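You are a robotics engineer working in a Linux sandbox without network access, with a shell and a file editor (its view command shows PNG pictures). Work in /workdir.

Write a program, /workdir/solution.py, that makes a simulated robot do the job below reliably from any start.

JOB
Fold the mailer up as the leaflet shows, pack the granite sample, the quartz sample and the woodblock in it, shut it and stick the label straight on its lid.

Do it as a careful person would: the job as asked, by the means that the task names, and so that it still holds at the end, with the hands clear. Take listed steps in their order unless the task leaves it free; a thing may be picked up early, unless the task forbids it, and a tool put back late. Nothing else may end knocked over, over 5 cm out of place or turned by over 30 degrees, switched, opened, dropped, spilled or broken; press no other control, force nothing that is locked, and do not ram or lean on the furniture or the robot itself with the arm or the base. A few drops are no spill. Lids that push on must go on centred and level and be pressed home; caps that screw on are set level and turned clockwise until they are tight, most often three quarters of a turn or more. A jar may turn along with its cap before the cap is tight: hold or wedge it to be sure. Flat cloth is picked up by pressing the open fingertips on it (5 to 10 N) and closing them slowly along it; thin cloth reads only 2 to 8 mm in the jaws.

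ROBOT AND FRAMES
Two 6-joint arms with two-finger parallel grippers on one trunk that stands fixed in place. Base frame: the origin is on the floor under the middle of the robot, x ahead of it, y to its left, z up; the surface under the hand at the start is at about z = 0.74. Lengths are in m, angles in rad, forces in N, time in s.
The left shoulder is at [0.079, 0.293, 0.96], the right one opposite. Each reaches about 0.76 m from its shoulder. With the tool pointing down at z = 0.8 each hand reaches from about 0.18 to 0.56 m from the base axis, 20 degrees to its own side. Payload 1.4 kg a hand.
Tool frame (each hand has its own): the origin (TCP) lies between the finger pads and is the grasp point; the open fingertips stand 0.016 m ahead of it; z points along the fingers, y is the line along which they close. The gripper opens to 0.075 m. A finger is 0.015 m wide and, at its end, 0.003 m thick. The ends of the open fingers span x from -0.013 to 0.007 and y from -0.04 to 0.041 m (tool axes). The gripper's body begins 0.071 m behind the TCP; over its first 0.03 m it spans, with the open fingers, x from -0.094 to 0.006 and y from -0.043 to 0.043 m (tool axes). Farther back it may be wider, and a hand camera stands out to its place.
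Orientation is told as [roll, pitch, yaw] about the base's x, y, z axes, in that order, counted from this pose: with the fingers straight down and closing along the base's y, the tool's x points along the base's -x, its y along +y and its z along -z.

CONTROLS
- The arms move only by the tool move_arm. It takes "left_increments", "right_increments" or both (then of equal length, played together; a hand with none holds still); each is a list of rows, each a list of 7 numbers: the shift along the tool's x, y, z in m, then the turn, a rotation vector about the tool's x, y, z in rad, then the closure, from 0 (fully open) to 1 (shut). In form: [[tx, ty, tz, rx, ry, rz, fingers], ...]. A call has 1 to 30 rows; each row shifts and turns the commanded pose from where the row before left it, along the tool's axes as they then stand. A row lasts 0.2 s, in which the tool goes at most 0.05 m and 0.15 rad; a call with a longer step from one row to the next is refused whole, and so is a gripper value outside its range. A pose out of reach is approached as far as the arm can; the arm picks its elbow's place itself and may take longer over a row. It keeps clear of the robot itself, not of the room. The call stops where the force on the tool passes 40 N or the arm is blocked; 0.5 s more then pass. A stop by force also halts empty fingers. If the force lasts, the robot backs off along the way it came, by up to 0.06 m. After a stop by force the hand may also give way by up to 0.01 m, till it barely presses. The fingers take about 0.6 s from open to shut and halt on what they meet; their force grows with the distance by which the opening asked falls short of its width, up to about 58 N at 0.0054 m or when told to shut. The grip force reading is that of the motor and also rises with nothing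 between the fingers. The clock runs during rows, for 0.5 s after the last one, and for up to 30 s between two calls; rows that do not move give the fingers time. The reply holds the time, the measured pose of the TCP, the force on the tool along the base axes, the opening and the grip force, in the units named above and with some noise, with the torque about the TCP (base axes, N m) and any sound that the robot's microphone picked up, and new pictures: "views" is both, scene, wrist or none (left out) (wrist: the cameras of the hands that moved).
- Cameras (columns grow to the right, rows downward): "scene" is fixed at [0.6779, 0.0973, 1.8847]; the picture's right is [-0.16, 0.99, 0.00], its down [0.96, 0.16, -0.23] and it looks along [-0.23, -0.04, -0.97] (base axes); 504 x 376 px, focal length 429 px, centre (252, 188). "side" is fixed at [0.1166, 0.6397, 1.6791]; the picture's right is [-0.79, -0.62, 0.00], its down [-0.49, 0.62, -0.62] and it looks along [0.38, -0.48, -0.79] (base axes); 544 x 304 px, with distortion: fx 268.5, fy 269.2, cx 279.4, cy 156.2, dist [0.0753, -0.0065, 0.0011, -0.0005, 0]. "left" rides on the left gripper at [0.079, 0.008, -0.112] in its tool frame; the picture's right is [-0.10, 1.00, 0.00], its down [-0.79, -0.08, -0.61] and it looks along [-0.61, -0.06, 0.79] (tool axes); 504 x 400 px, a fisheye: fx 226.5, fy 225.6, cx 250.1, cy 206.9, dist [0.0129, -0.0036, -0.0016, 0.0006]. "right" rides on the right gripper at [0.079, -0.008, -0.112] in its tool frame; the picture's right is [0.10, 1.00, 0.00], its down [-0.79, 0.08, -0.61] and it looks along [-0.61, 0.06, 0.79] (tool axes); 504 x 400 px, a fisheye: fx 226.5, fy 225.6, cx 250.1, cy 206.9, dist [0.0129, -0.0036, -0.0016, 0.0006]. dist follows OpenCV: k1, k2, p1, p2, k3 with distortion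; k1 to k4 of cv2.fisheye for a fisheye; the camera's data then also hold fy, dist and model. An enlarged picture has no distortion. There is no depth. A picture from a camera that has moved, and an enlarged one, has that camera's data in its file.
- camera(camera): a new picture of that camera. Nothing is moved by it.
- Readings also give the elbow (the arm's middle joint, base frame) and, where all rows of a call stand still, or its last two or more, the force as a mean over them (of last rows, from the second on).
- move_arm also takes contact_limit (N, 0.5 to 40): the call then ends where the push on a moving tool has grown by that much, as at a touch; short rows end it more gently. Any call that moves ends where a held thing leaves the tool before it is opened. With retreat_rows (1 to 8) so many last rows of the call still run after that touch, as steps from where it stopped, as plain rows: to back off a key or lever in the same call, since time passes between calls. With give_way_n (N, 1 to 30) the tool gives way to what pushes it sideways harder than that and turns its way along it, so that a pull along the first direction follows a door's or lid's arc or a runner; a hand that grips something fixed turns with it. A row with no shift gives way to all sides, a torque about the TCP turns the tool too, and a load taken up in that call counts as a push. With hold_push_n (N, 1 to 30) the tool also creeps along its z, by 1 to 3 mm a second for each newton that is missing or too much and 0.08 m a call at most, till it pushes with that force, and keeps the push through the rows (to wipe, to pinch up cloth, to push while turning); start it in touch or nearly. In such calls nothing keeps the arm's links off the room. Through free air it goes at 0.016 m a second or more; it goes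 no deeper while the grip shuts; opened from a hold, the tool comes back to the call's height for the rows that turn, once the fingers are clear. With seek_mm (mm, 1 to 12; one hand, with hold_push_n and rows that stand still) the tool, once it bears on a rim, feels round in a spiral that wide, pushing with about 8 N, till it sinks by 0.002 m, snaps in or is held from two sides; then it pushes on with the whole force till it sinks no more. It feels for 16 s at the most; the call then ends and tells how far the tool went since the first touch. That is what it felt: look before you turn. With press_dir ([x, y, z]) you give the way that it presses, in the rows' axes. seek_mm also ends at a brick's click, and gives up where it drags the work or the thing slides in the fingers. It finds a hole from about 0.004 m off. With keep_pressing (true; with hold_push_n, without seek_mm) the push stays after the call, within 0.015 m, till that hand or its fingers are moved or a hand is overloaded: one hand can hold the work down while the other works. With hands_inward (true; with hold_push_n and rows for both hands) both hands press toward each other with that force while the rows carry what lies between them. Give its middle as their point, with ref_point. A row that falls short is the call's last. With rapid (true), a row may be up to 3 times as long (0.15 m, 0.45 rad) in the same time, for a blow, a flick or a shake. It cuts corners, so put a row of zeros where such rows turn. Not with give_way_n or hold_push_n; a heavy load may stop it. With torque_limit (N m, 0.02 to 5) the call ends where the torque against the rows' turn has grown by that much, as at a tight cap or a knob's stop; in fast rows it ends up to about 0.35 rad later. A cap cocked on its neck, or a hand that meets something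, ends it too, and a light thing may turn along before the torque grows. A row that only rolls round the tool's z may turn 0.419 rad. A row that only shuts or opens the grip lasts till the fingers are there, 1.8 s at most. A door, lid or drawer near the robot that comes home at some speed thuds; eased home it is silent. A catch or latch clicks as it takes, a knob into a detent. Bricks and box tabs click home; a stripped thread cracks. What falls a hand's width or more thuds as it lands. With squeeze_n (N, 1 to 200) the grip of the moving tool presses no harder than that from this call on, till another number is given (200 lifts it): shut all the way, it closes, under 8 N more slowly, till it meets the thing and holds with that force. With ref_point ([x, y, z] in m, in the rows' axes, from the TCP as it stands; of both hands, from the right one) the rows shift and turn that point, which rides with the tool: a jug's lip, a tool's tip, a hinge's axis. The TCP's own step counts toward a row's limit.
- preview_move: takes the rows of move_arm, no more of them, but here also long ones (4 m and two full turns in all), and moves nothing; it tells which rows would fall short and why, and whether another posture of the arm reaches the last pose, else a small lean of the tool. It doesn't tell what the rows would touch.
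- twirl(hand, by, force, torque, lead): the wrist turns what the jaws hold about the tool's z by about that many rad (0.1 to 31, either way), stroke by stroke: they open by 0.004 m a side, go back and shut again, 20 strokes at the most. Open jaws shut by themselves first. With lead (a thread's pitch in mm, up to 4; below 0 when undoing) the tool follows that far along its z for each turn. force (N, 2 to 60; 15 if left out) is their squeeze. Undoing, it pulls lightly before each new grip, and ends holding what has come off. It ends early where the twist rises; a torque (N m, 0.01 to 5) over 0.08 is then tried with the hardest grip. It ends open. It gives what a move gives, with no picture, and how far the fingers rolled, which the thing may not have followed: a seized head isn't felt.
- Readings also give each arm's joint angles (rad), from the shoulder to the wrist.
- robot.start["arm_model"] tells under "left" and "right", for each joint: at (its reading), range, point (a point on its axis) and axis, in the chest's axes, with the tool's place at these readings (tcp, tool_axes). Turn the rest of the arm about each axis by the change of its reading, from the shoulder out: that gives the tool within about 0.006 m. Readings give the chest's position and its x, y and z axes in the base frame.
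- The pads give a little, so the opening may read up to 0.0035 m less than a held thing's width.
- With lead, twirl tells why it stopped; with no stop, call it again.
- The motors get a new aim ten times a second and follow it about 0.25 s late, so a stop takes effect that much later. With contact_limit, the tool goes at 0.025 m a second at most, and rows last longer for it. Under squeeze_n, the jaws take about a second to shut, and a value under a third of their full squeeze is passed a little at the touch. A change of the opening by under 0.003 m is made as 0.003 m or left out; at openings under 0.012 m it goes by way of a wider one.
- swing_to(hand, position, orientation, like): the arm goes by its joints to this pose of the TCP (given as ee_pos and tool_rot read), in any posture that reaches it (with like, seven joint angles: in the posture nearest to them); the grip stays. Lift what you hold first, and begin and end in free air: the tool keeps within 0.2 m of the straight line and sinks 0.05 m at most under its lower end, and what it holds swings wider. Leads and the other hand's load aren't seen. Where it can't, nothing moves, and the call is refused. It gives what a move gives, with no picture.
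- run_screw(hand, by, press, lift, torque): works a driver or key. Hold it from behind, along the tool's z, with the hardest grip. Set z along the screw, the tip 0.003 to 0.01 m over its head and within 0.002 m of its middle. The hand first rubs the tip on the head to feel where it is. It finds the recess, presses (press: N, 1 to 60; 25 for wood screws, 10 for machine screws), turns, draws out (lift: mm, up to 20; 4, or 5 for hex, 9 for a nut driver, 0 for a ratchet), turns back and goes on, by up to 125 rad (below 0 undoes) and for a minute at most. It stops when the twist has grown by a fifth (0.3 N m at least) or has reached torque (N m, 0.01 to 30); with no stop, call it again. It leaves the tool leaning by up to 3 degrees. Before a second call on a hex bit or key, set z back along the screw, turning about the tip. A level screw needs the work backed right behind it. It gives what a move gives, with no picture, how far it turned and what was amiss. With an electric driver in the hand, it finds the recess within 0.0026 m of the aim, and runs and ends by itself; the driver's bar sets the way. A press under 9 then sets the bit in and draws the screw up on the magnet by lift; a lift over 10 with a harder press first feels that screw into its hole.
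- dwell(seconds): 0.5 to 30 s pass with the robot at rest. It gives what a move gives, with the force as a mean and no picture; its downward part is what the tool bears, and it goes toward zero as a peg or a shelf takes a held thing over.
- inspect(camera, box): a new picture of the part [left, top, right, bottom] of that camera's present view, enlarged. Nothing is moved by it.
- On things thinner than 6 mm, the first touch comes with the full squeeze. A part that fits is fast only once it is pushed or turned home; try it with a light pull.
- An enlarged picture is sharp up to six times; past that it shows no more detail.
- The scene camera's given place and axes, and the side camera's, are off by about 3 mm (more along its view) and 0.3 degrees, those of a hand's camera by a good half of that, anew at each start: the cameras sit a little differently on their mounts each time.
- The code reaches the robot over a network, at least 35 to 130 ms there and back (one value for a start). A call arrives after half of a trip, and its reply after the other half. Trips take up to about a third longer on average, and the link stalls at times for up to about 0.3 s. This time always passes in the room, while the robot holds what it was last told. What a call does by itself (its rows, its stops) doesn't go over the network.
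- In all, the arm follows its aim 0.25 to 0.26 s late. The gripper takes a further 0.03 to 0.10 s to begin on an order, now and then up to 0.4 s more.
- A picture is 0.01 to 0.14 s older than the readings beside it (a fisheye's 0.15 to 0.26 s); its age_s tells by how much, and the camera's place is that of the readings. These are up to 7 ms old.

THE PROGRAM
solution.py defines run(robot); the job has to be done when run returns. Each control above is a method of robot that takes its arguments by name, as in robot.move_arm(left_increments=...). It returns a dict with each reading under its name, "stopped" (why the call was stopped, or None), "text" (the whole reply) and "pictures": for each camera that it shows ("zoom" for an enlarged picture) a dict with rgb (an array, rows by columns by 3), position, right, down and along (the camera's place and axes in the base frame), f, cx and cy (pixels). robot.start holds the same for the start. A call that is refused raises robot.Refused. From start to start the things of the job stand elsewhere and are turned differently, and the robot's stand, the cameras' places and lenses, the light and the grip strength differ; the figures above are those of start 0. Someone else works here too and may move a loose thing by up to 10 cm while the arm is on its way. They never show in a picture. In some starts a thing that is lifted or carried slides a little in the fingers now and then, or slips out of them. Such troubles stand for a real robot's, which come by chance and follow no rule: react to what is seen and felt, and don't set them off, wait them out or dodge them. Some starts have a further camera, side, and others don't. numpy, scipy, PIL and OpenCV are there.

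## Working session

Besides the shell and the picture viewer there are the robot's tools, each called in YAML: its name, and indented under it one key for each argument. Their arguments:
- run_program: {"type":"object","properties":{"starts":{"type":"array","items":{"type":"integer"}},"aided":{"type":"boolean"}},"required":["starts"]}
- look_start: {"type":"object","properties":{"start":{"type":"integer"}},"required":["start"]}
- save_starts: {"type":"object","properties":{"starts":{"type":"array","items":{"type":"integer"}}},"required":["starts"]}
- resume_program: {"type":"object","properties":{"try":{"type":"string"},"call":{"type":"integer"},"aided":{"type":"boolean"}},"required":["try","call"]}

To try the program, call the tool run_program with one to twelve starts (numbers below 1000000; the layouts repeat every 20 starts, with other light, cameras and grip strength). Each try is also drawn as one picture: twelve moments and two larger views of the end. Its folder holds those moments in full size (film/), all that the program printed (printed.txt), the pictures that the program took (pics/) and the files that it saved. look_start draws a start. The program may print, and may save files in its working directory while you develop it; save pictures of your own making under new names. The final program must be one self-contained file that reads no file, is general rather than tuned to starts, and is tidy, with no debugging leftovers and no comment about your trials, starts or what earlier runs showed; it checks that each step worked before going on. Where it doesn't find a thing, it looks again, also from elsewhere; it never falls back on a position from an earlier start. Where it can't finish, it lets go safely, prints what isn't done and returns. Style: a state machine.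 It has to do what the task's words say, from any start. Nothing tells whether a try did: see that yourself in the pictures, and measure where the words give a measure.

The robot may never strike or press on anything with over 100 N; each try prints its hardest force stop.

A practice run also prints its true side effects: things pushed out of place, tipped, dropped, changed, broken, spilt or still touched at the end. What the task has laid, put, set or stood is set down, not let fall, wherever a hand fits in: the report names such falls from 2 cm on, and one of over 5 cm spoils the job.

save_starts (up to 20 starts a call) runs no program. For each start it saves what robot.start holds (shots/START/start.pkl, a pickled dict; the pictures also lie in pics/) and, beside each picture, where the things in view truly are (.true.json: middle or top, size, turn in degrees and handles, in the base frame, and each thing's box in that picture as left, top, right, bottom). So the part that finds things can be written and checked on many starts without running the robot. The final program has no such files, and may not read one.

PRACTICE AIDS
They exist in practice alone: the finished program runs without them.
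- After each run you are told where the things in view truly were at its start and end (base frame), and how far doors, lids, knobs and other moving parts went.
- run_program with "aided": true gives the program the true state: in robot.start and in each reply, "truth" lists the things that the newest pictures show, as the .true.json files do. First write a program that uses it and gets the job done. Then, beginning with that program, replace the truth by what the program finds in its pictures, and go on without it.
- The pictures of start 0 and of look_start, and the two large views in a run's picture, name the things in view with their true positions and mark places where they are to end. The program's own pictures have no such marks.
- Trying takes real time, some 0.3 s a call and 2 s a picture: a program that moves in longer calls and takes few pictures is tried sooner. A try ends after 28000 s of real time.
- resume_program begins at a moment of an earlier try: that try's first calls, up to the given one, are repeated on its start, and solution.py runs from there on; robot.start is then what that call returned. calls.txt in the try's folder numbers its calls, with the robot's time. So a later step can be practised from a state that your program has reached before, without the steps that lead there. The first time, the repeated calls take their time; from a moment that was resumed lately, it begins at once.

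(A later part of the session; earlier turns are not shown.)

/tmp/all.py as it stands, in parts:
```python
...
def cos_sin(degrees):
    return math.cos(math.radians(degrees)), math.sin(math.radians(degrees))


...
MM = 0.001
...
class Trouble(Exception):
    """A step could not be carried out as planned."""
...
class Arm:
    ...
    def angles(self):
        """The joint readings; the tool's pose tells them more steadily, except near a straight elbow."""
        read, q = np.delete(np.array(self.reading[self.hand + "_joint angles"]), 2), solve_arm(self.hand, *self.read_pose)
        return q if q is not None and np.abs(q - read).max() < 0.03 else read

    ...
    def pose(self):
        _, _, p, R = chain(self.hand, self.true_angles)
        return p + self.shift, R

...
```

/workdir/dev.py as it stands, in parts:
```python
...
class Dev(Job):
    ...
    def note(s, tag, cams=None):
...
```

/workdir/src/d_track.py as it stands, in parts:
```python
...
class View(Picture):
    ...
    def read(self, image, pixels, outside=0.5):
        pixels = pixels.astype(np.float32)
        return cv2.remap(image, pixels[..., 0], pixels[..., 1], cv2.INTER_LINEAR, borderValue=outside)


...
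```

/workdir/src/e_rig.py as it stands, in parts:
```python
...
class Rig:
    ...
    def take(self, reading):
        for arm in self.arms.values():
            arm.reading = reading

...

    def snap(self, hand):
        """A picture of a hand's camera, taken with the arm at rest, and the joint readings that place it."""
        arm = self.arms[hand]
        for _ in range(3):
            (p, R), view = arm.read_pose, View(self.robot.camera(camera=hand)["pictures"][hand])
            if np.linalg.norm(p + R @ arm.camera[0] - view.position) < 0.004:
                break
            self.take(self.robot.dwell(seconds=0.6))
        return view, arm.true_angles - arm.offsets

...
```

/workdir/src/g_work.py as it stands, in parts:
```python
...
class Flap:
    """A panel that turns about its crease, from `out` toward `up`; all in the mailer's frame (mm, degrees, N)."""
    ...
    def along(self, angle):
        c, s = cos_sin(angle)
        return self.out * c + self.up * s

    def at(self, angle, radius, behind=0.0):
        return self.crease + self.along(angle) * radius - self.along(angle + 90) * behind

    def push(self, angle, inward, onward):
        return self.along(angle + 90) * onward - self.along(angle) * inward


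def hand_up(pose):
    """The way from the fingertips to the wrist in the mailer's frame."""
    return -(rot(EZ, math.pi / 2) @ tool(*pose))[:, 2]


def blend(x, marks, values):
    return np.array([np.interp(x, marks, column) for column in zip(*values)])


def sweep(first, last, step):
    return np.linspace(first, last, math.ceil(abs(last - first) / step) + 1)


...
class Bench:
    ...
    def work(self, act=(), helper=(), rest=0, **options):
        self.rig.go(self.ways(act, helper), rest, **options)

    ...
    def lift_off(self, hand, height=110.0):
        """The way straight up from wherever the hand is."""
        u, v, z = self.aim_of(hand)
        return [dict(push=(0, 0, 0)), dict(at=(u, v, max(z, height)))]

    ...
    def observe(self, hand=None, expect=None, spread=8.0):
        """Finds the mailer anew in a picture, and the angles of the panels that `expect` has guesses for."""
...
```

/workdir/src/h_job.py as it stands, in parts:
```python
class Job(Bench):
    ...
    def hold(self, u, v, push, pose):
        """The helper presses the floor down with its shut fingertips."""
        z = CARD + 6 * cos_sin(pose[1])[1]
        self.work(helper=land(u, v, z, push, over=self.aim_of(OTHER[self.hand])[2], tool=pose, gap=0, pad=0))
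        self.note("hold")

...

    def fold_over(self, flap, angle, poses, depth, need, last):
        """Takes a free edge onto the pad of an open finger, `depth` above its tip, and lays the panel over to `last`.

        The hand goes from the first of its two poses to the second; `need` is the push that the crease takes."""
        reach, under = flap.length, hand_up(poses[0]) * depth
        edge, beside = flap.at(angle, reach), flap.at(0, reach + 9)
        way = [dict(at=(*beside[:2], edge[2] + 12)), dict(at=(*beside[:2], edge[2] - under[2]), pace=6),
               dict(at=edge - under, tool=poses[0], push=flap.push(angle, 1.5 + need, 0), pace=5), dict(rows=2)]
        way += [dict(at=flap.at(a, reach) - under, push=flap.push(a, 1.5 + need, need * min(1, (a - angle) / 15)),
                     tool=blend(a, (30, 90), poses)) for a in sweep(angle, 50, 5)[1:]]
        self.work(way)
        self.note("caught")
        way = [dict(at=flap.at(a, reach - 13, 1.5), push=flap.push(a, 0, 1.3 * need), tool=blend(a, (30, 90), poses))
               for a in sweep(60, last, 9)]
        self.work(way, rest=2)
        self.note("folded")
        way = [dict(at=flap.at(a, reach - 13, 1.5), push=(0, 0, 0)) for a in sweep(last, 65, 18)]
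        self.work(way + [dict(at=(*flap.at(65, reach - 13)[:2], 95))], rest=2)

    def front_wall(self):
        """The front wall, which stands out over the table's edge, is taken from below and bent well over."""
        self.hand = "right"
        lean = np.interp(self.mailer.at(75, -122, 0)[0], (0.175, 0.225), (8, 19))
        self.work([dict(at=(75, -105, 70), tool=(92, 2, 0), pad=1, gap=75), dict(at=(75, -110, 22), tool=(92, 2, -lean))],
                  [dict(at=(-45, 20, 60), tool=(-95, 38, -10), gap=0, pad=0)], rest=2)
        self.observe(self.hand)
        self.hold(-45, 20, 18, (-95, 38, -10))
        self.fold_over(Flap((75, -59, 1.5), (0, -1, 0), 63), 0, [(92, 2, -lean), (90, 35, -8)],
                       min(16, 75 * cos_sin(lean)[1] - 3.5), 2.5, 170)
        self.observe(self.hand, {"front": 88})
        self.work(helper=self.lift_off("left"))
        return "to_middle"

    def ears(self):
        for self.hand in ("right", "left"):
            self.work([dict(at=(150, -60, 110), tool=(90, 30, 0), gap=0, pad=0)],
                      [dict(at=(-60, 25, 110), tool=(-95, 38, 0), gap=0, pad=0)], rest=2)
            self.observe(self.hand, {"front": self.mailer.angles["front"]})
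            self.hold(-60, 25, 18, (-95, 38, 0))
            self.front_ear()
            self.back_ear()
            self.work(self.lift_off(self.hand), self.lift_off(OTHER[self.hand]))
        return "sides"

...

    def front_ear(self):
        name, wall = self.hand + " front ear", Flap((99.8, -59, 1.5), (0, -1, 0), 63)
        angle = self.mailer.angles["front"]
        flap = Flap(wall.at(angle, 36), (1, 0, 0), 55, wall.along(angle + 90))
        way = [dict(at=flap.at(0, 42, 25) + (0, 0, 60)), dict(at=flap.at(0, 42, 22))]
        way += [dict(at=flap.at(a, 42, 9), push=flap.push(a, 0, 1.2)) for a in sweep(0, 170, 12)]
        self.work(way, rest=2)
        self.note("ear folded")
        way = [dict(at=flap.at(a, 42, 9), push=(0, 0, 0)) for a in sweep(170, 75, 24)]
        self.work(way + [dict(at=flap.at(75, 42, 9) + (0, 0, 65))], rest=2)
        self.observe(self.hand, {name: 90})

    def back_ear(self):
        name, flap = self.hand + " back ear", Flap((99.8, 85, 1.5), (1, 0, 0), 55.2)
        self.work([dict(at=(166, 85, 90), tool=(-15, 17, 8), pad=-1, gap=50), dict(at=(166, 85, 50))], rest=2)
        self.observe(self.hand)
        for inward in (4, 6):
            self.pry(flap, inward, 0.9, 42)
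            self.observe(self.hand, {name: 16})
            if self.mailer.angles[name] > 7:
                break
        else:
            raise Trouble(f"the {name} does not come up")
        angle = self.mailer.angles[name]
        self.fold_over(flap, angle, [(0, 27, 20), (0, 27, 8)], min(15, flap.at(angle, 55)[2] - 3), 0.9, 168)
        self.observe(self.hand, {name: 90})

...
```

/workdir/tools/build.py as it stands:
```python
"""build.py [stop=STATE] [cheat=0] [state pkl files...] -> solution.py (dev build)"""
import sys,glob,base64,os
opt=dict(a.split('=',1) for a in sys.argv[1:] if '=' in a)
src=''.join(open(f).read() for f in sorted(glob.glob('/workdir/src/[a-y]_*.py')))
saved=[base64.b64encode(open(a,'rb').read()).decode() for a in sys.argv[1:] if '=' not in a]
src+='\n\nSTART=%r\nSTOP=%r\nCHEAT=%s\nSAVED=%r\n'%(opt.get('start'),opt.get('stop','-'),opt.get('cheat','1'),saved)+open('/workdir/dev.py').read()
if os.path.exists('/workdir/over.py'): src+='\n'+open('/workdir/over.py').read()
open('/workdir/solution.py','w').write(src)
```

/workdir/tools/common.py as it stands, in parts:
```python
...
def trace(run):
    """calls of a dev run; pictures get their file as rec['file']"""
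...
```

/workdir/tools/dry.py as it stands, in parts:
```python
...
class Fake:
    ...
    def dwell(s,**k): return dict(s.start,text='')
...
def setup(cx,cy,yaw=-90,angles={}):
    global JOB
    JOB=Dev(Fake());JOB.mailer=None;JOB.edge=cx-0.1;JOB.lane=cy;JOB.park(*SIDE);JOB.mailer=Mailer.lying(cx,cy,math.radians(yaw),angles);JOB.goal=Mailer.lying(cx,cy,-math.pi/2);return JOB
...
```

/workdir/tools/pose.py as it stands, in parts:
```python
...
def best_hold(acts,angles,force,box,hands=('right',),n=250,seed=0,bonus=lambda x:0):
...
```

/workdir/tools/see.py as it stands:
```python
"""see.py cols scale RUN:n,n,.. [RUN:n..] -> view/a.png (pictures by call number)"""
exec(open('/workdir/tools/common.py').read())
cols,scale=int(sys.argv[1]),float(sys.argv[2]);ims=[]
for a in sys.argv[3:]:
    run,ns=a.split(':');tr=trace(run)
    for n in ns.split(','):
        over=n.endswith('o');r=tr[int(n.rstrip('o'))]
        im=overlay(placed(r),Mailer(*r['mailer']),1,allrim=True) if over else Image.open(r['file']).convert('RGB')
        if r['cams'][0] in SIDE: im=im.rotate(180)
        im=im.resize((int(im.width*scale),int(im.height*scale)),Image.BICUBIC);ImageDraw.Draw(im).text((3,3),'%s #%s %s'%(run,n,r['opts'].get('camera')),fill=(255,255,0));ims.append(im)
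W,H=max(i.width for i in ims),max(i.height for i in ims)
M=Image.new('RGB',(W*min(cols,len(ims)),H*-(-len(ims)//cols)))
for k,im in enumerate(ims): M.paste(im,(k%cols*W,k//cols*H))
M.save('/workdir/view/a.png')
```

```bash
cd /workdir; cut -c1-220 runs/021_start2/log.txt
```

```text
== to_edge #85 t104
slid r [135 -45   4] d[-2  4  1] F[ 1 -3 -5] w0.0 l [-144  -28    4] d[ 0 -1 -1] F[-1 -3 -4] w0.0
slid r [137 -50   4] d[-4  2  1] F[ 1 -3 -4] w0.0 l [-144  -26    4] d[-2 -7 -2] F[-1  0 -2] w0.0
slid r [139 -45   4] d[-4 -4  0] F[ 0 -2 -4] w0.0 l [-142  -19    4] d[ -4 -14  -2] F[-1  0 -5] w0.0
slid r [139 -40   4] d[ -4 -10   0] F[ 0  0 -6] w0.0 l [-140  -12    4] d[ -6 -20  -2] F[ 0  0 -6] w0.0
  look #92 right n=334  pose err [-0.4 -0.5 -0.9] -0.0 tilt 0
slid r [141   1   4] d[-2  0  0] F[ 1 -2 -2] w0.0 l [-139   10    4] d[-2 -3 -2] F[ 0 -2 -2] w0.0
  look #96 right n=333  pose err [-0.3 -1.1 -0.6] 0.8 tilt 0
== front_wall #97 t122
  look #99 right n=255  pose err [-1.5 -0.7 -0. ] 0.8 tilt 0
hold l [-45  20   6] d[ 0 -3  0] F[ -1   1 -20] w0.0
caught #102 t134 r [ 74 -94  35] d[-4 27  7] F[0 0 0] w75.0 l [-45  20   6] d[1 2 0] F[  0   0 -21] w0.0 |  | pose err [ -4.6 -10.7   1. ] -4.2 tilt 0
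folded #104 t138 r [ 75 -10  12] d[ 5 -1 -6] F[-1  1 -2] w75.0 l [-45  20   6] d[2 3 0] F[  0   0 -19] w0.0 |  | pose err [ -4.6 -10.7   1. ] -4.2 tilt 0
  look #106 right n=240 fron 88/0 pose err [-2.1 -1.4  0.9] 0.6 tilt 0
== to_middle #108 t144
slid r [144  43   4] d[ 0 -6 -1] F[ 0  2 -5] w0.0 l [-135   70    4] d[-4 -3 -2] F[ 2  2 -3] w0.0
slid r [144  50   4] d[ 0 -7 -1] F[ 0  2 -4] w0.0 l [-130   74    4] d[-4  1 -2] F[ 1  2 -2] w0.0
slid r [143  50   4] d[ 2 -6 -1] F[-1  2 -6] w0.0 l [-131   68    4] d[-3  8 -1] F[ 0  0 -5] w0.0
slid r [142  49   4] d[ 2 -6 -1] F[ 0  3 -6] w0.0 l [-132   60    4] d[-1 16 -1] F[ 1 -1 -2] w0.0
  look #115 right n=406  pose err [-0.7 -0.6 -0. ] -0.1 tilt 0
== ears #116 t157
  look #118 right n=437 fron 0/0 pose err [-0.6 -0.5 -0.7] -0.3 tilt 0
hold l [-60  25   6] d[ 2 -2  2] F[ -2  -1 -21] w0.0
   TEXT #120 stops so far: 1, the hardest at 40 N
   TEXT #120 stopped in row 6 (right hand): the force on the tool passed its limit at 40 N (the readings are from after the stop); the commanded pose is now the measured one
TROUBLE a move was stopped on its way
failed #121 t165 r [140 -96   6] d[0 1 0] F[-1  1  0] w0.0 l [-60  25   6] d[ 3 -2  3] F[ 0  0 -1] w0.0 |  | pose err [-0.6 -0.5 -1.7] -0.3 tilt 0
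```

```bash
cd /workdir; cat > /tmp/a.py <<'E'
exec(open('/workdir/tools/common.py').read())
tr=trace('021_start2')
for n in (99,102):
    r=tr[n];print([ (e['name'],e['centre'],e.get('yaw')) for e in r['truth'] if e['name']=='mailer'])
print(tr[101]['text'])
E
python /tmp/a.py; python tools/see.py 3 1 021_start2:99,102,104; ls runs/021_start2/film
```

```text
[('mailer', [0.35, 0.06, 0.742], -90.0)]
[('mailer', [0.36, 0.057, 0.741], -85.0)]
t: 133.6
left_ee_pos: [0.3735, 0.1154, 0.7554]
left_tool_rot: [-0.16, -0.639, -1.679]
left_wrist_force: [-0.2, 0.4, 20.6]
left_ft_torque: [-0.05, 0.02, 0.02]
left_width: 0.0
left_finger_force: 39.1
left_joint angles: [0.346, 0.695, 0.0, 1.887, 0.579, 0.915, -1.393]
left_elbow: [0.2381, 0.2359, 1.163]
right_ee_pos: [0.3137, -0.0238, 0.8065]
right_tool_rot: [-0.332, -0.234, 1.557]
right_wrist_force: [-0.5, 0.0, 0.3]
right_ft_torque: [0.05, -0.03, 0.01]
right_width: 0.075
right_finger_force: 0.2
right_joint angles: [0.956, 0.417, 0.0, 2.096, 0.251, 1.716, -0.588]
right_elbow: [0.1329, -0.1959, 1.201]
right joints allow a turn about the tool's z of: [2.793, -1.396]
chest position: [-0.0002, 0.0, 0.96]
chest axes: [[1.0, 0.0, 0.0002], [0.0, 1.0, 0.0001], [-0.0002, -0.0001, 1.0]]
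00_103s.png
01_109s.png
02_109s.png
03_116s.png
04_126s.png
05_134s.png
06_134s.png
07_143s.png
08_150s.png
09_160s.png
10_160s.png
11_165s.png
```

View /workdir/view/a.png

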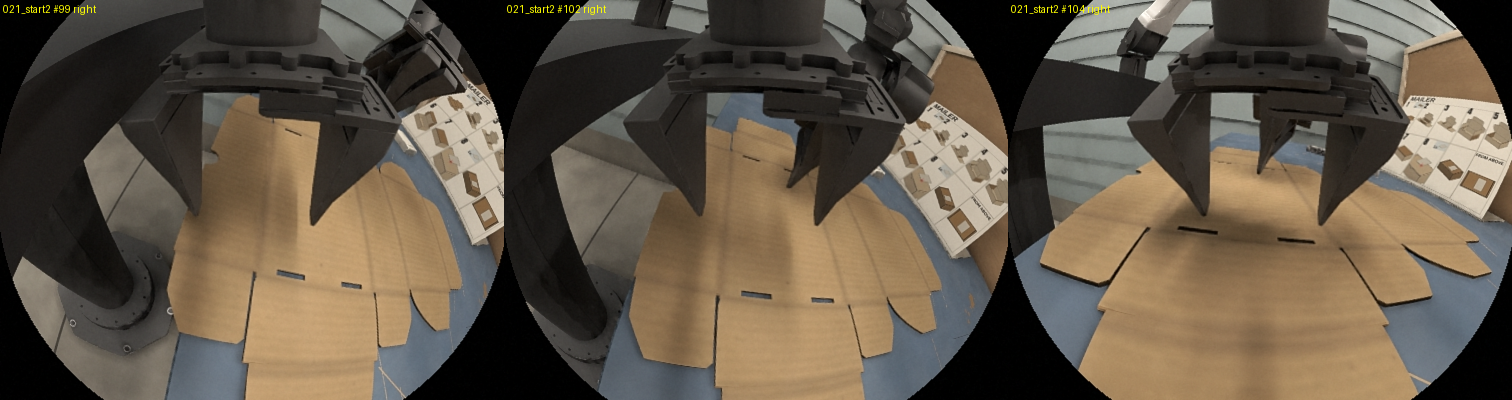

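```bash
cd /workdir; python - <<'E'
s=open('src/h_job.py').read()
a=s.index('    def fold_over(self');b=s.index('    def ears(self):')
new='''    def fold_over(self, flap, angle, poses, depth, need, last):
        """Takes a free edge onto the pad of an open finger, `depth` above its tip, and lays the panel over to `last`.

        The hand goes from the first of its two poses to the second; `need` is the push that the crease takes."""
        reach, under = flap.length, hand_up(poses[0]) * depth
        edge, beside = flap.at(angle, reach), flap.at(0, reach + 9)
        gaps = self.arms[self.hand].aim["gap"] / MM, 26
        way = [dict(at=(*beside[:2], edge[2] + 12)), dict(at=(*beside[:2], edge[2] - under[2]), pace=6),
               dict(at=edge - under, tool=poses[0], push=flap.push(angle, 2, 0), pace=5), dict(rows=2)]
        for a in sweep(angle, 50, 5)[1:]:
            load = need * min(1, (a - angle) / 15)
            way.append(dict(at=flap.at(a, reach) - under, push=flap.push(a, 2 + 0.6 * load, load),
                            tool=blend(a, (30, 90), poses), gap=np.interp(a, (20, 60), gaps)))
        self.work(way[:8])
        self.note("first")
        self.work(way[8:])
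        self.note("caught")
        way = [dict(at=flap.at(a, reach - 11, 1.5), push=flap.push(a, 0, 1.2 * need), tool=blend(a, (30, 90), poses), gap=26)
               for a in sweep(60, last, 9)]
        self.work(way, rest=2)
        self.note("folded")
        way = [dict(at=flap.at(a, reach - 11, 1.5), push=(0, 0, 0)) for a in sweep(last, 70, 18)]
        self.work(way + [dict(at=(*flap.at(70, reach - 11)[:2], 95))], rest=2)

    def front_wall(self):
        """The front wall, which stands out over the table's edge, is taken from below and bent well over."""
        self.hand = "right"
        lean = np.interp(self.mailer.at(30, -122, 0)[0], (0.175, 0.225), (8, 19))
        self.work([dict(at=(30, -105, 70), tool=(92, 2, 0), pad=1, gap=75), dict(at=(30, -110, 22), tool=(92, 2, -lean))],
                  [dict(at=(-5, 30, 60), tool=(-95, 38, -25), gap=0, pad=0)], rest=2)
        self.observe(self.hand)
        self.hold(-5, 30, 19, (-95, 38, -25))
        self.fold_over(Flap((30, -59, 1.5), (0, -1, 0), 63), 0, [(92, 2, -lean), (90, 35, -12)],
                       min(16, 75 * cos_sin(lean)[1] - 3.5), 2.5, 170)
        self.observe(self.hand, {"front": 88})
        self.work(helper=self.lift_off("left"))
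        if self.mailer.angles["front"] < 70:
            raise Trouble("the front wall does not stand")
        return "to_middle"

'''
s=s[:a]+new+s[b:]
open('src/h_job.py','w').write(s)
E
python tools/build.py; python tools/dry.py front_wall 0.301,0.05 0.301,-0.03 0.343,0.06 0.396,0.1 stop=to_middle 2>&1 | tail -32; ls runs/021_start2
```

```text
-- 0.301,0.05
   fold_over:923<front_wall:942 r n=14 bodyr=8@4 bodyr'=8@0
   fold_over:925<front_wall:942 r n=6 bodyr'=14@0
   fold_over:929<front_wall:942 r n=16 hh'=3@12
   fold_over:932<front_wall:942 r n=11 hh=15@0 hh'=4@0
front_wall 23 s
-- 0.301,-0.03
   fold_over:923<front_wall:942 r n=14 bodyr=9@4 bodyr'=8@0
   fold_over:925<front_wall:942 r n=6 bodyr'=14@0
   fold_over:929<front_wall:942 r n=16 hh'=3@12
   fold_over:932<front_wall:942 r n=11 hh'=4@0
front_wall 23 s
-- 0.343,0.06
   fold_over:923<front_wall:942 r n=15 r:fron=-3@12
   fold_over:929<front_wall:942 r n=16 hh'=3@12
   fold_over:932<front_wall:942 r n=11 hh'=4@0
front_wall 23 s
-- 0.396,0.1
   front_wall:938 r n=26 ml=2@22 hh=12@18 ml'=3@22 hh'=12@18
   hold:889<front_wall:941 r n=11 ml=2@0 ml'=3@0
   fold_over:923<front_wall:942 r n=15 hh=11@14 r:fron=-3@12
   fold_over:925<front_wall:942 r n=6 hh=10@0
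   fold_over:929<front_wall:942 r n=16 hh'=3@12
   fold_over:932<front_wall:942 r n=11 hh=15@0 hh'=4@0
   front_wall:945 r n=8 ml=2@6 ml'=-6@7
front_wall 23 s
calls.txt
film
film.png
log.txt
pics
printed.txt
solution.py
state_097_front_wall.pkl
state_108_to_middle.pkl
state_116_ears.pkl
trace.pkl
```

```bash
cd /workdir; cat tools/pose.py
```

```text
__name__='x';exec(open('/workdir/tools/dry.py').read())
def state(job,hand,pt):
    a=job.arms[hand];aim={'pad':0,'push':NO_PUSH,'gap':0.0,**job.to_base(pt)}
    real=(*a.tcp(aim),aim['gap'])
    try: a.aim=aim;cmd=(*a.commands([aim])[0][0],aim['gap'])
    except Trouble: return None
    return real,cmd
def score(job,act,helper):
    """least gaps (mm, margins in deg) for a pair of waypoints"""
    A,B=state(job,job.hand,act),state(job,OTHER[job.hand],helper)
    if A is None or B is None: return {'reach':-99}
    out={k:v for k,v in gaps({job.hand:A[1],OTHER[job.hand]:B[1]}).items() if k[:3]!='cam'}
    for k,v in gaps({job.hand:A[0],OTHER[job.hand]:B[0]}).items(): out[k]=min(v,out.get(k,999))
    return out
def worst(ds):
    out={}
    for d in ds:
        for k,v in d.items(): out[k]=min(v,out.get(k,999))
    return out
def show(d): return ' '.join('%s=%.0f'%kv for kv in d.items())
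JOBS=[setup(cx,cy) for cx,cy in ((0.38,-0.02),(0.38,0.12),(0.445,0.12),(0.445,-0.03))]
JOBS=[setup(cx,cy) for cx,cy in ((0.38,-0.03),(0.405,0.11))]
def clear(job,hand,pt,angles,skip=()):
    st=state(job,hand,pt)
    if st is None: return {'reach':-99}
    return {k:v for k,v in touching(job.mailer.folded(angles),hand,*st[0],lim=15).items() if k[2:] not in skip}
def best_hold(acts,angles,force,box,hands=('right',),n=250,seed=0,bonus=lambda x:0):
    rng=np.random.default_rng(seed);lo,hi=np.array(box,float).T
    def f(x,full=False):
        h=dict(at=(x[0],x[1],2),tool=tuple(x[2:]),push=(0,0,-force));ds=[]
        for j in JOBS:
            for j.hand in hands:
                ds+=[score(j,a,h) for a in acts]+[clear(j,OTHER[j.hand],h,angles,('floo',))]
        w=worst(ds)
        if full: return w
        return min(v*(2 if ':' in k or k[0]=='m' else 1) for k,v in w.items())+bonus(x)
    bx=(lo+hi)/2;bf=f(bx)
    for i in range(n):
        x=np.clip(bx+rng.normal(size=5)*(hi-lo)*0.25*(1-i/n+0.1)*(rng.random(5)<0.6),lo,hi);v=f(x)
        if v>bf: bx,bf=x,v
    print(np.round(bx),show({k:v for k,v in f(bx,True).items() if v<40}))
```

```bash
cd /workdir; cat > /tmp/a.py <<'E'
exec(open('/workdir/tools/pose.py').read())
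JOBS=[setup(cx,cy) for cx,cy in ((0.301,-0.03),(0.40,0.11),(0.40,-0.03))]
for u,ln in ((30,-12),(40,-18),(55,-18)):
    f=Flap((u,-59,1.5),(0,-1,0),63)
    acts=[dict(at=f.at(15,63)-(0,0,10),tool=(92,2,-12),pad=1,gap=75,push=f.push(15,3.5,2.5)),dict(at=f.at(45,63)-(0,0,10),tool=(91,10,-12),pad=1,gap=44,push=f.push(45,3.5,2.5))]+[dict(at=f.at(a,52,1.5),tool=(90,35,ln),pad=1,gap=26,push=f.push(a,0,3)) for a in (110,140,170)]
    best_hold(acts,{},19,[(u-45,u),(10,32),(-110,-40),(20,40),(-28,0)],n=150)
E
time python /tmp/a.py
```

```text
[-13.  32. -43.  22. -28.] mr=25 bodyr=17 hh=19
[ -5.  31. -65.  40. -28.] mr=20 bodyr=17 hh=19 caml=21
[ 11.  28. -47.  40. -28.] mr=18 bodyr=17 hh=17 caml=21
real	0m35.909s
user	0m35.987s
sys	0m0.093s
```

```bash
cd /workdir; python - <<'E'
s=open('src/h_job.py').read()
s=s.replace("self.mailer.at(30, -122, 0)","self.mailer.at(40, -122, 0)").replace("at=(30, -105, 70)","at=(40, -105, 70)").replace("at=(30, -110, 22)","at=(40, -110, 22)").replace("Flap((30, -59","Flap((40, -59")
s=s.replace("(-5, 30, 60), tool=(-95, 38, -25)","(-3, 30, 60), tool=(-52, 28, -26)").replace("self.hold(-5, 30, 19, (-95, 38, -25))","self.hold(-3, 30, 19, (-52, 28, -26))").replace("(90, 35, -12)]","(90, 35, -18)]")
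open('src/h_job.py','w').write(s)
E
python tools/build.py; python tools/dry.py front_wall 0.301,0.05 0.301,-0.03 0.343,0.06 0.396,0.1 stop=to_middle 2>&1 | tail -32; python tools/build.py stop=sides runs/021_start2/state_097_front_wall.pkl; sed -n 96,99p runs/021_start2/calls.txt
```

```text
-- 0.301,0.05
   front_wall:938 r n=24 hh=7@18 hh'=7@18
   fold_over:923<front_wall:942 r n=14 bodyr=8@4 bodyr'=8@0
   fold_over:925<front_wall:942 r n=6 bodyr'=14@0
front_wall 23 s
-- 0.301,-0.03
   front_wall:938 r n=25 hh=6@18 hh'=5@18
   fold_over:923<front_wall:942 r n=14 bodyr=9@4 bodyr'=8@0
   fold_over:925<front_wall:942 r n=6 bodyr'=14@0
front_wall 23 s
-- 0.343,0.06
   front_wall:938 r n=25 hh=8@18 hh'=8@18
   fold_over:923<front_wall:942 r n=15 r:fron=-3@12
front_wall 23 s
-- 0.396,0.1
   front_wall:938 r n=26 hh=10@18 hh'=11@18
   fold_over:923<front_wall:942 r n=15 r:fron=-3@12
front_wall 23 s
96 120.3 s camera
97 121.5 s dwell
98 125.7 s move_arm
99 125.8 s camera
```

resume_program:
  try: "021_start2"
  call: 97
  aided: true

```text
start 2: the program ran to its end; ended at 242 s after 66 calls; force stops 0; side effects: none; picture: runs/022_start2/film.png
truly, at the start (base frame, m): mailer middle [0.415, 0.061, 0.741], turned -70.0 degrees; granite sample middle [0.54, 0.474, 0.749], turned 45.0 degrees; mailer inside top [0.418, 0.063, 0.743], turned -70.0 degrees; quartz sample middle [0.612, 0.324, 0.749], turned 15.0 degrees; woodblock middle [0.342, -0.261, 0.749], turned -23.0 degrees; label middle [0.596, -0.253, 0.815], turned -88.0 degrees; mailer right front ear middle [0.373, -0.088, 0.741], turned to -0.0 degrees (shut 90.0, open 0.0); mailer front wall middle [0.33, 0.031, 0.741], turned to 0.0 degrees (shut 90.0, open 0.0); mailer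 right outer wall middle [0.46, -0.066, 0.741], turned to -0.0 degrees (shut 90.0, open 0.0); mailer right wall top middle [0.472, -0.099, 0.741], turned to 0.0 degrees (shut 90.0, open 0.0); mailer right inner wall middle [0.484, -0.131, 0.741], turned to 0.0 degrees (shut 90.0, open 0.0); mailer right back ear middle [0.541, -0.027, 0.741], turned to 0.0 degrees (shut 90.0, open 0.0); mailer left front ear middle [0.288, 0.15, 0.741], turned to -0.0 degrees (shut 90.0, open 0.0); mailer back wall middle [0.5, 0.092, 0.741], turned to -0.0 degrees (shut 90.0, open 0.0); mailer left inner wall middle [0.345, 0.253, 0.741], turned to 0.0 degrees (shut 90.0, open 0.0); mailer left outer wall middle [0.369, 0.188, 0.741], turned to -0.0 degrees (shut 90.0, open 0.0)
truly, at the end (base frame, m): mailer middle [0.39, 0.058, 0.742], turned -89.0 degrees; granite sample middle [0.54, 0.474, 0.749], turned 45.0 degrees; mailer inside top [0.394, 0.058, 0.743], turned -89.0 degrees; quartz sample middle [0.612, 0.324, 0.749], turned 15.0 degrees; woodblock middle [0.342, -0.261, 0.749], turned -23.0 degrees; label middle [0.596, -0.253, 0.815], turned -88.0 degrees; mailer left back ear middle [0.478, 0.16, 0.768], turned to 90.4 degrees (shut 90.0, open 0.0); mailer right front ear middle [0.34, -0.045, 0.781], turned to 84.6 degrees (shut 90.0, open 0.0); mailer right back ear middle [0.481, -0.04, 0.768], turned to 90.5 degrees (shut 90.0, open 0.0); mailer right outer wall middle [0.393, -0.077, 0.742], turned to 0.0 degrees (shut 90.0, open 0.0); mailer left outer wall middle [0.388, 0.193, 0.742], turned to 0.0 degrees (shut 90.0, open 0.0); mailer front wall middle [0.315, 0.057, 0.768], turned to 59.3 degrees (shut 90.0, open 0.0); mailer left front ear middle [0.337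, 0.158, 0.781], turned to 87.3 degrees (shut 90.0, open 0.0); mailer back wall middle [0.481, 0.06, 0.742], turned to 0.0 degrees (shut 90.0, open 0.0); mailer left wall top middle [0.387, 0.228, 0.742], turned to 0.3 degrees (shut 90.0, open 0.0); mailer right wall top middle [0.394, -0.112, 0.742], turned to 0.2 degrees (shut 90.0, open 0.0)
truly, parts that move: mailer right front ear turns from 90 (shut) to 0 (open) degrees: -0 at the start, -27.1 to 161.8 on the way, 84.6 at the end; mailer front wall turns from 90 (shut) to 0 (open) degrees: 0 at the start, 0 to 147 on the way, 59.3 at the end; mailer right outer wall turns from 90 (shut) to 0 (open) degrees: -0 at the start, -0 to 0.3 on the way, 0 at the end; mailer right wall top turns from 90 (shut) to 0 (open) degrees: 0 at the start, 0 to 0.5 on the way, 0.2 at the end; mailer right inner wall turns from 90 (shut) to 0 (open) degrees: 0 at the start, -0.1 to 0 on the way, -0.1 at the end; mailer right back ear turns from 90 (shut) to 0 (open) degrees: 0 at the start, 0 to 170.8 on the way, 90.5 at the end; mailer left front ear turns from 90 (shut) to 0 (open) degrees: -0 at the start, -27.1 to 165.1 on the way, 87.3 at the end; mailer back wall turns from 90 (shut) to 0 (open) degrees: -0 at the start, -0 to 0.1 on the way, 0 at the end
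```

```bash
cd /workdir; cut -c1-220 runs/022_start2/log.txt
```

```text
== front_wall #97 t122
  look #99 right n=230  pose err [-2.1 -0.4  0.3] 0.9 tilt 0
hold l [-3 30  5] d[ 1 -2  1] F[  0  -1 -21] w0.0
first #102 t132 r [  39 -113    8] d[-4 -1 -3] F[2 3 5] w75.0 l [-3 30  5] d[ 0 -2  1] F[  0   1 -21] w0.0 | fron=16 | pose err [-2.1 -0.4  0.3] -0.1 tilt 0
caught #104 t134 r [ 39 -94  35] d[ 0 -4 -7] F[1 2 3] w38.6 l [-3 30  5] d[-1  2  1] F[  2   0 -21] w0.0 | fron=38 | pose err [-3.2 -5.3  1.3] -1.1 tilt 0
folded #106 t138 r [40 -8 12] d[-2 -7 17] F[ -9   8 -20] w25.6 l [-3 30  5] d[0 2 1] F[  0   0 -20] w0.0 | fron=147 lfe=-27 rfe=-27 | pose err [-3.2 -5.3  1.3] -1.1 tilt 0
  look #108 right n=255 fron 89/76 lfe 0/-10 rfe 0/-10 pose err [-2.  -1.2  2.1] 0.5 tilt 0
== to_middle #110 t145
slid r [143  55   2] d[ 1 -8 -2] F[ 0  3 -3] w0.0 l [-136   67    2] d[-2 -1 -2] F[ 1  3 -3] w0.0
slid r [142  65   2] d[  3 -11  -1] F[ 0  3 -4] w0.0 l [-134   69    2] d[-3  1 -2] F[ 0  2 -4] w0.0
  look #115 right n=319  pose err [-0.7 -1.  -1.1] 0.4 tilt 0
== ears #116 t155
  look #118 right n=366 fron 76/76 pose err [-0.4 -0.7 -1.7] 0.2 tilt 0
hold l [-60  25   6] d[-1 -1  2] F[  0   0 -22] w0.0
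ear folded #121 t166 r [ 60 -52  40] d[ 2 -5 -4] F[ 0 -2  0] w0.0 l [-60  25   6] d[-1 -1  2] F[  0   0 -22] w0.0 | fron=64 lfe=-10 rfe=162 | pose err [-0.4 -0.7 -0.7] 0.2 tilt 0
  look #123 right n=298 fron 76/64 rfe 90/85 pose err [-0.8 -0.7 -0.2] 0.3 tilt 0
  look #125 right n=254  pose err [ 0.9  1.3 -0.1] 0.2 tilt 0
pried #128 t182 r [141  85  37] d[ 4 -3 -2] F[-5  1 -1] w50.3 l [-61  23   5] d[-1 -2  2] F[  1   1 -21] w0.0 | fron=64 lfe=-10 rbe=38 | pose err [ 0.9  1.3 -0.1] 0.2 tilt 0
  look #130 right n=267 rbe 13/14 pose err [0.3 1.1 0.2] 0.2 tilt 0
first #132 t187 r [143  90  21] d[ 0 -4 -2] F[-2 -1  0] w42.4 l [-61  23   5] d[-1 -2  2] F[ -1   1 -22] w0.0 | lfe=-10 rbe=35 | pose err [0.3 1.1 0.2] 0.2 tilt 0
caught #134 t189 r [131  90  34] d[-6 -5 -2] F[-2  2  0] w31.7 l [-61  23   5] d[-1 -1  2] F[  1   0 -21] w0.0 | fron=64 lfe=-10 rbe=59 | pose err [0.3 1.1 0.2] 0.2 tilt 0
folded #136 t192 r [57 85 12] d[ 0 -1  0] F[ 0  1 -1] w25.8 l [-61  23   5] d[-1 -2  2] F[  0   1 -22] w0.0 | fron=64 lfe=-10 rbe=171 | pose err [0.3 1.1 0.2] 0.2 tilt 0
  look #138 right n=266 rbe 90/90 pose err [-0.6  1.8  0.4] 0.2 tilt 0
  look #141 left n=365 fron 61/64 pose err [-2.2 -0.4 -2. ] 0.3 tilt 0
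hold r [-60  25   6] d[-2 -2  3] F[  1   1 -22] w0.0
ear folded #144 t210 l [ 60 -60  41] d[ 4 -5 -3] F[-1 -2  0] w0.0 r [-60  25   6] d[-1 -2  3] F[  1   1 -22] w0.0 | fron=58 lfe=165 rfe=85 rbe=90 | pose err [-2.2 -0.4 -1. ] 0.3 tilt 0
  look #146 left n=287 fron 64/59 lfe 90/87 pose err [-1.  -0.5 -1. ] 0.1 tilt 0
  look #148 left n=228  pose err [-1.6  1.1 -0.8] 0.4 tilt 0
pried #151 t225 l [141  85  37] d[ 4 -1 -2] F[-4  0 -1] w50.3 r [-59  23   6] d[-1 -2  3] F[  1   1 -22] w0.0 | fron=59 lbe=37 rfe=85 rbe=90 | pose err [-1.6  1.1 -0.8] 0.4 tilt 0
  look #153 left n=241 lbe 13/14 pose err [-1.3  1.6 -0.1] 0.4 tilt 0
first #155 t230 l [143  90  21] d[-1 -5 -3] F[-2  0  1] w43.3 r [-59  23   5] d[-2 -3  3] F[  2   2 -22] w0.0 | lbe=35 rfe=85 rbe=90 | pose err [-1.3  1.6 -0.1] 0.4 tilt 0
caught #157 t232 l [131  90  34] d[-6 -4 -3] F[ 0 -1  1] w31.9 r [-59  23   5] d[-1 -2  3] F[  1   1 -22] w0.0 | fron=59 lbe=58 rfe=85 rbe=90 | pose err [-1.3  1.6 -0.1] 0.4 tilt 0
folded #159 t236 l [57 85 12] d[ 0 -1  0] F[-1  1 -1] w25.8 r [-59  23   5] d[-1 -2  3] F[  1   1 -22] w0.0 | fron=59 lbe=171 rfe=85 rbe=90 | pose err [-1.3  1.6 -0.1] 0.4 tilt 0
  look #161 left n=229 lbe 90/90 pose err [-0.4  0.9 -0. ] 0.2 tilt 0
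```

```bash
cd /workdir
python - <<'E'
s=open('src/h_job.py').read()
s=s.replace("def fold_over(self, flap, angle, poses, depth, need, last):","def fold_over(self, flap, angle, poses, depth, need, last, seconds=0):")
s=s.replace("""        self.work(way[:8])
        self.note("first")
        self.work(way[8:])
""","""        self.work(way)
""")
s=s.replace("""        self.note("folded")
""","""        self.note("folded")
        if seconds:
            self.rig.wait(seconds)
""")
s=s.replace("- 3.5), 2.5, 170)","- 3.5), 3.0, 143, 20)")
a=s.index('    def front_ear(self');b=s.index('    def back_ear(self):')
new='''    def front_ear(self):
        """One finger swings the ear round and squeezes it toward the wall, which the other finger backs."""
        name, wall = self.hand + " front ear", Flap((99.8, -59, 1.5), (0, -1, 0), 63)
        angle = self.mailer.angles["front"]
        flap, backing = Flap(wall.at(angle, 34), (1, 0, 0), 55, wall.along(angle + 90)), wall.at(angle, 60, 4)[1]

        def finger(a):
            at = flap.at(a, np.interp(a, (90, 150), (40, 32)), np.interp(a, (0, 90, 150), (9, 9, 3)))
            return dict(at=at, gap=max(0, at[1] - backing), push=flap.push(a, 0, 1.1) * (1, a < 90, 1))

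        way = [dict(at=flap.at(-12, 42, 20) + (0, 0, 60), pad=-1), dict(at=flap.at(-12, 42, 16))]
        self.work(way + [finger(a) for a in sweep(0, 156, 12)], rest=3)
        self.note("ear folded")
        way = [dict(finger(a), push=(0, 0, 0)) for a in sweep(156, 65, 24)]
        self.work(way + [dict(at=finger(65)["at"] + (0, 0, 65))], rest=2)
        self.observe(self.hand, {name: 82, "front": angle})

'''
s=s[:a]+new+s[b:]
s=s.replace("min(15, flap.at(angle, 55)[2] - 3), 0.9, 168)","min(15, flap.at(angle, 55)[2] - 3), 0.9, 158)").replace("self.observe(self.hand, {name: 90})","self.observe(self.hand, {name: 84})")
open('src/h_job.py','w').write(s)
s=open('src/e_rig.py').read()
s=s.replace('''    def snap(self, hand):''','''    def wait(self, seconds):
        self.take(self.robot.dwell(seconds=seconds))

    def snap(self, hand):''').replace("            self.take(self.robot.dwell(seconds=0.6))","            self.wait(0.6)")
open('src/e_rig.py','w').write(s)
E
python tools/build.py; python tools/dry.py ears 0.385,-0.03 0.405,0.11 fron:85 stop=sides 2>&1 | tail -32; python tools/build.py runs/021_start2/state_097_front_wall.pkl
```

```text
-- 0.385,-0.03
   front_ear:984<ears:959 r n=22 r:rfe=-2@6 r:fron=2@18
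   front_ear:987<ears:959 r n=10 r:fron=2@0 r:rfe=2@2
   fold_over:926<back_ear:1002 r n=18 r:rbe=-3@12
   front_ear:984<ears:959 l n=21 l:lfe=-1@4 l:fron=2@16
   front_ear:987<ears:959 l n=10 l:fron=2@0 l:lfe=2@2
   fold_over:926<back_ear:1002 l n=18 l:lbe=-3@12
ears 83 s
-- 0.405,0.11
   front_ear:984<ears:959 r n=21 r:rfe=-1@4 r:fron=2@12
   front_ear:987<ears:959 r n=10 r:fron=2@0 r:rfe=2@2
   fold_over:926<back_ear:1002 r n=18 r:rbe=-3@12
   front_ear:984<ears:959 l n=21 l:lfe=-1@4 l:fron=2@16
   front_ear:987<ears:959 l n=10 l:fron=2@0 l:lfe=2@2
   fold_over:926<back_ear:1002 l n=18 l:lbe=-3@12
ears 82 s
```

resume_program:
  try: "021_start2"
  call: 97
  aided: true

```text
start 2: the program ran to its end; ended at 390 s after 143 calls; force stops 0; side effects: none; picture: runs/023_start2/film.png
truly, at the start (base frame, m): mailer middle [0.415, 0.061, 0.741], turned -70.0 degrees; granite sample middle [0.54, 0.474, 0.749], turned 45.0 degrees; mailer inside top [0.418, 0.063, 0.743], turned -70.0 degrees; quartz sample middle [0.612, 0.324, 0.749], turned 15.0 degrees; woodblock middle [0.342, -0.261, 0.749], turned -23.0 degrees; label middle [0.596, -0.253, 0.815], turned -88.0 degrees; mailer right front ear middle [0.373, -0.088, 0.741], turned to -0.0 degrees (shut 90.0, open 0.0); mailer front wall middle [0.33, 0.031, 0.741], turned to 0.0 degrees (shut 90.0, open 0.0); mailer right outer wall middle [0.46, -0.066, 0.741], turned to -0.0 degrees (shut 90.0, open 0.0); mailer right wall top middle [0.472, -0.099, 0.741], turned to 0.0 degrees (shut 90.0, open 0.0); mailer right inner wall middle [0.484, -0.131, 0.741], turned to 0.0 degrees (shut 90.0, open 0.0); mailer right back ear middle [0.541, -0.027, 0.741], turned to 0.0 degrees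 (shut 90.0, open 0.0); mailer left front ear middle [0.288, 0.15, 0.741], turned to -0.0 degrees (shut 90.0, open 0.0); mailer back wall middle [0.5, 0.092, 0.741], turned to -0.0 degrees (shut 90.0, open 0.0); mailer left inner wall middle [0.345, 0.253, 0.741], turned to 0.0 degrees (shut 90.0, open 0.0); mailer left outer wall middle [0.369, 0.188, 0.741], turned to -0.0 degrees (shut 90.0, open 0.0)
truly, at the end (base frame, m): mailer middle [0.37, 0.057, 0.75], turned -91.0 degrees; granite sample middle [0.54, 0.474, 0.749], turned 45.0 degrees; mailer inside top [0.374, 0.057, 0.751], turned -91.0 degrees; quartz sample middle [0.612, 0.324, 0.749], turned 15.0 degrees; woodblock middle [0.342, -0.261, 0.749], turned -23.0 degrees; label middle [0.596, -0.253, 0.815], turned -88.0 degrees; mailer left front ear middle [0.314, 0.184, 0.788], turned to 1.0 degrees (shut 90.0, open 0.0); mailer right front ear middle [0.308, -0.068, 0.788], turned to 1.1 degrees (shut 90.0, open 0.0); mailer right outer wall middle [0.367, -0.078, 0.75], turned to -0.0 degrees (shut 90.0, open 0.0); mailer left outer wall middle [0.373, 0.192, 0.75], turned to 0.1 degrees (shut 90.0, open 0.0); mailer front wall middle [0.311, 0.058, 0.789], turned to 80.5 degrees (shut 90.0, open 0.0); mailer right wall top middle [0.366, -0.113, 0.751], turned to 14.5 degrees (shut 90.0, open 0.0); mailer left wall top middle [0.374, 0.226, 0.751], turned to 16.2 degrees (shut 90.0, open 0.0); mailer right back ear middle [0.456, -0.047, 0.768], turned to 84.7 degrees (shut 90.0, open 0.0); mailer left back ear middle [0.46, 0.157, 0.768], turned to 84.7 degrees (shut 90.0, open 0.0); mailer left inner wall middle [0.376, 0.259, 0.76], turned to -0.7 degrees (shut 90.0, open 0.0)
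truly, parts that move: mailer right front ear turns from 90 (shut) to 0 (open) degrees: -0 at the start, -3.7 to 10.6 on the way, 1.1 at the end; mailer front wall turns from 90 (shut) to 0 (open) degrees: 0 at the start, 0 to 136.4 on the way, 80.5 at the end; mailer right outer wall turns from 90 (shut) to 0 (open) degrees: -0 at the start, -0.5 to 2.3 on the way, -0 at the end; mailer right wall top turns from 90 (shut) to 0 (open) degrees: 0 at the start, 0 to 35 on the way, 14.5 at the end; mailer right inner wall turns from 90 (shut) to 0 (open) degrees: 0 at the start, -1.5 to 6.3 on the way, -1.5 at the end; mailer right back ear turns from 90 (shut) to 0 (open) degrees: 0 at the start, 0 to 161.2 on the way, 84.7 at the end; mailer left front ear turns from 90 (shut) to 0 (open) degrees: -0 at the start, -3.7 to 13 on the way, 1 at the end; mailer back wall turns from 90 (shut) to 0 (open) degrees: -0 at the start, -0 to 31.6 on the way, 8.2 at the end
```

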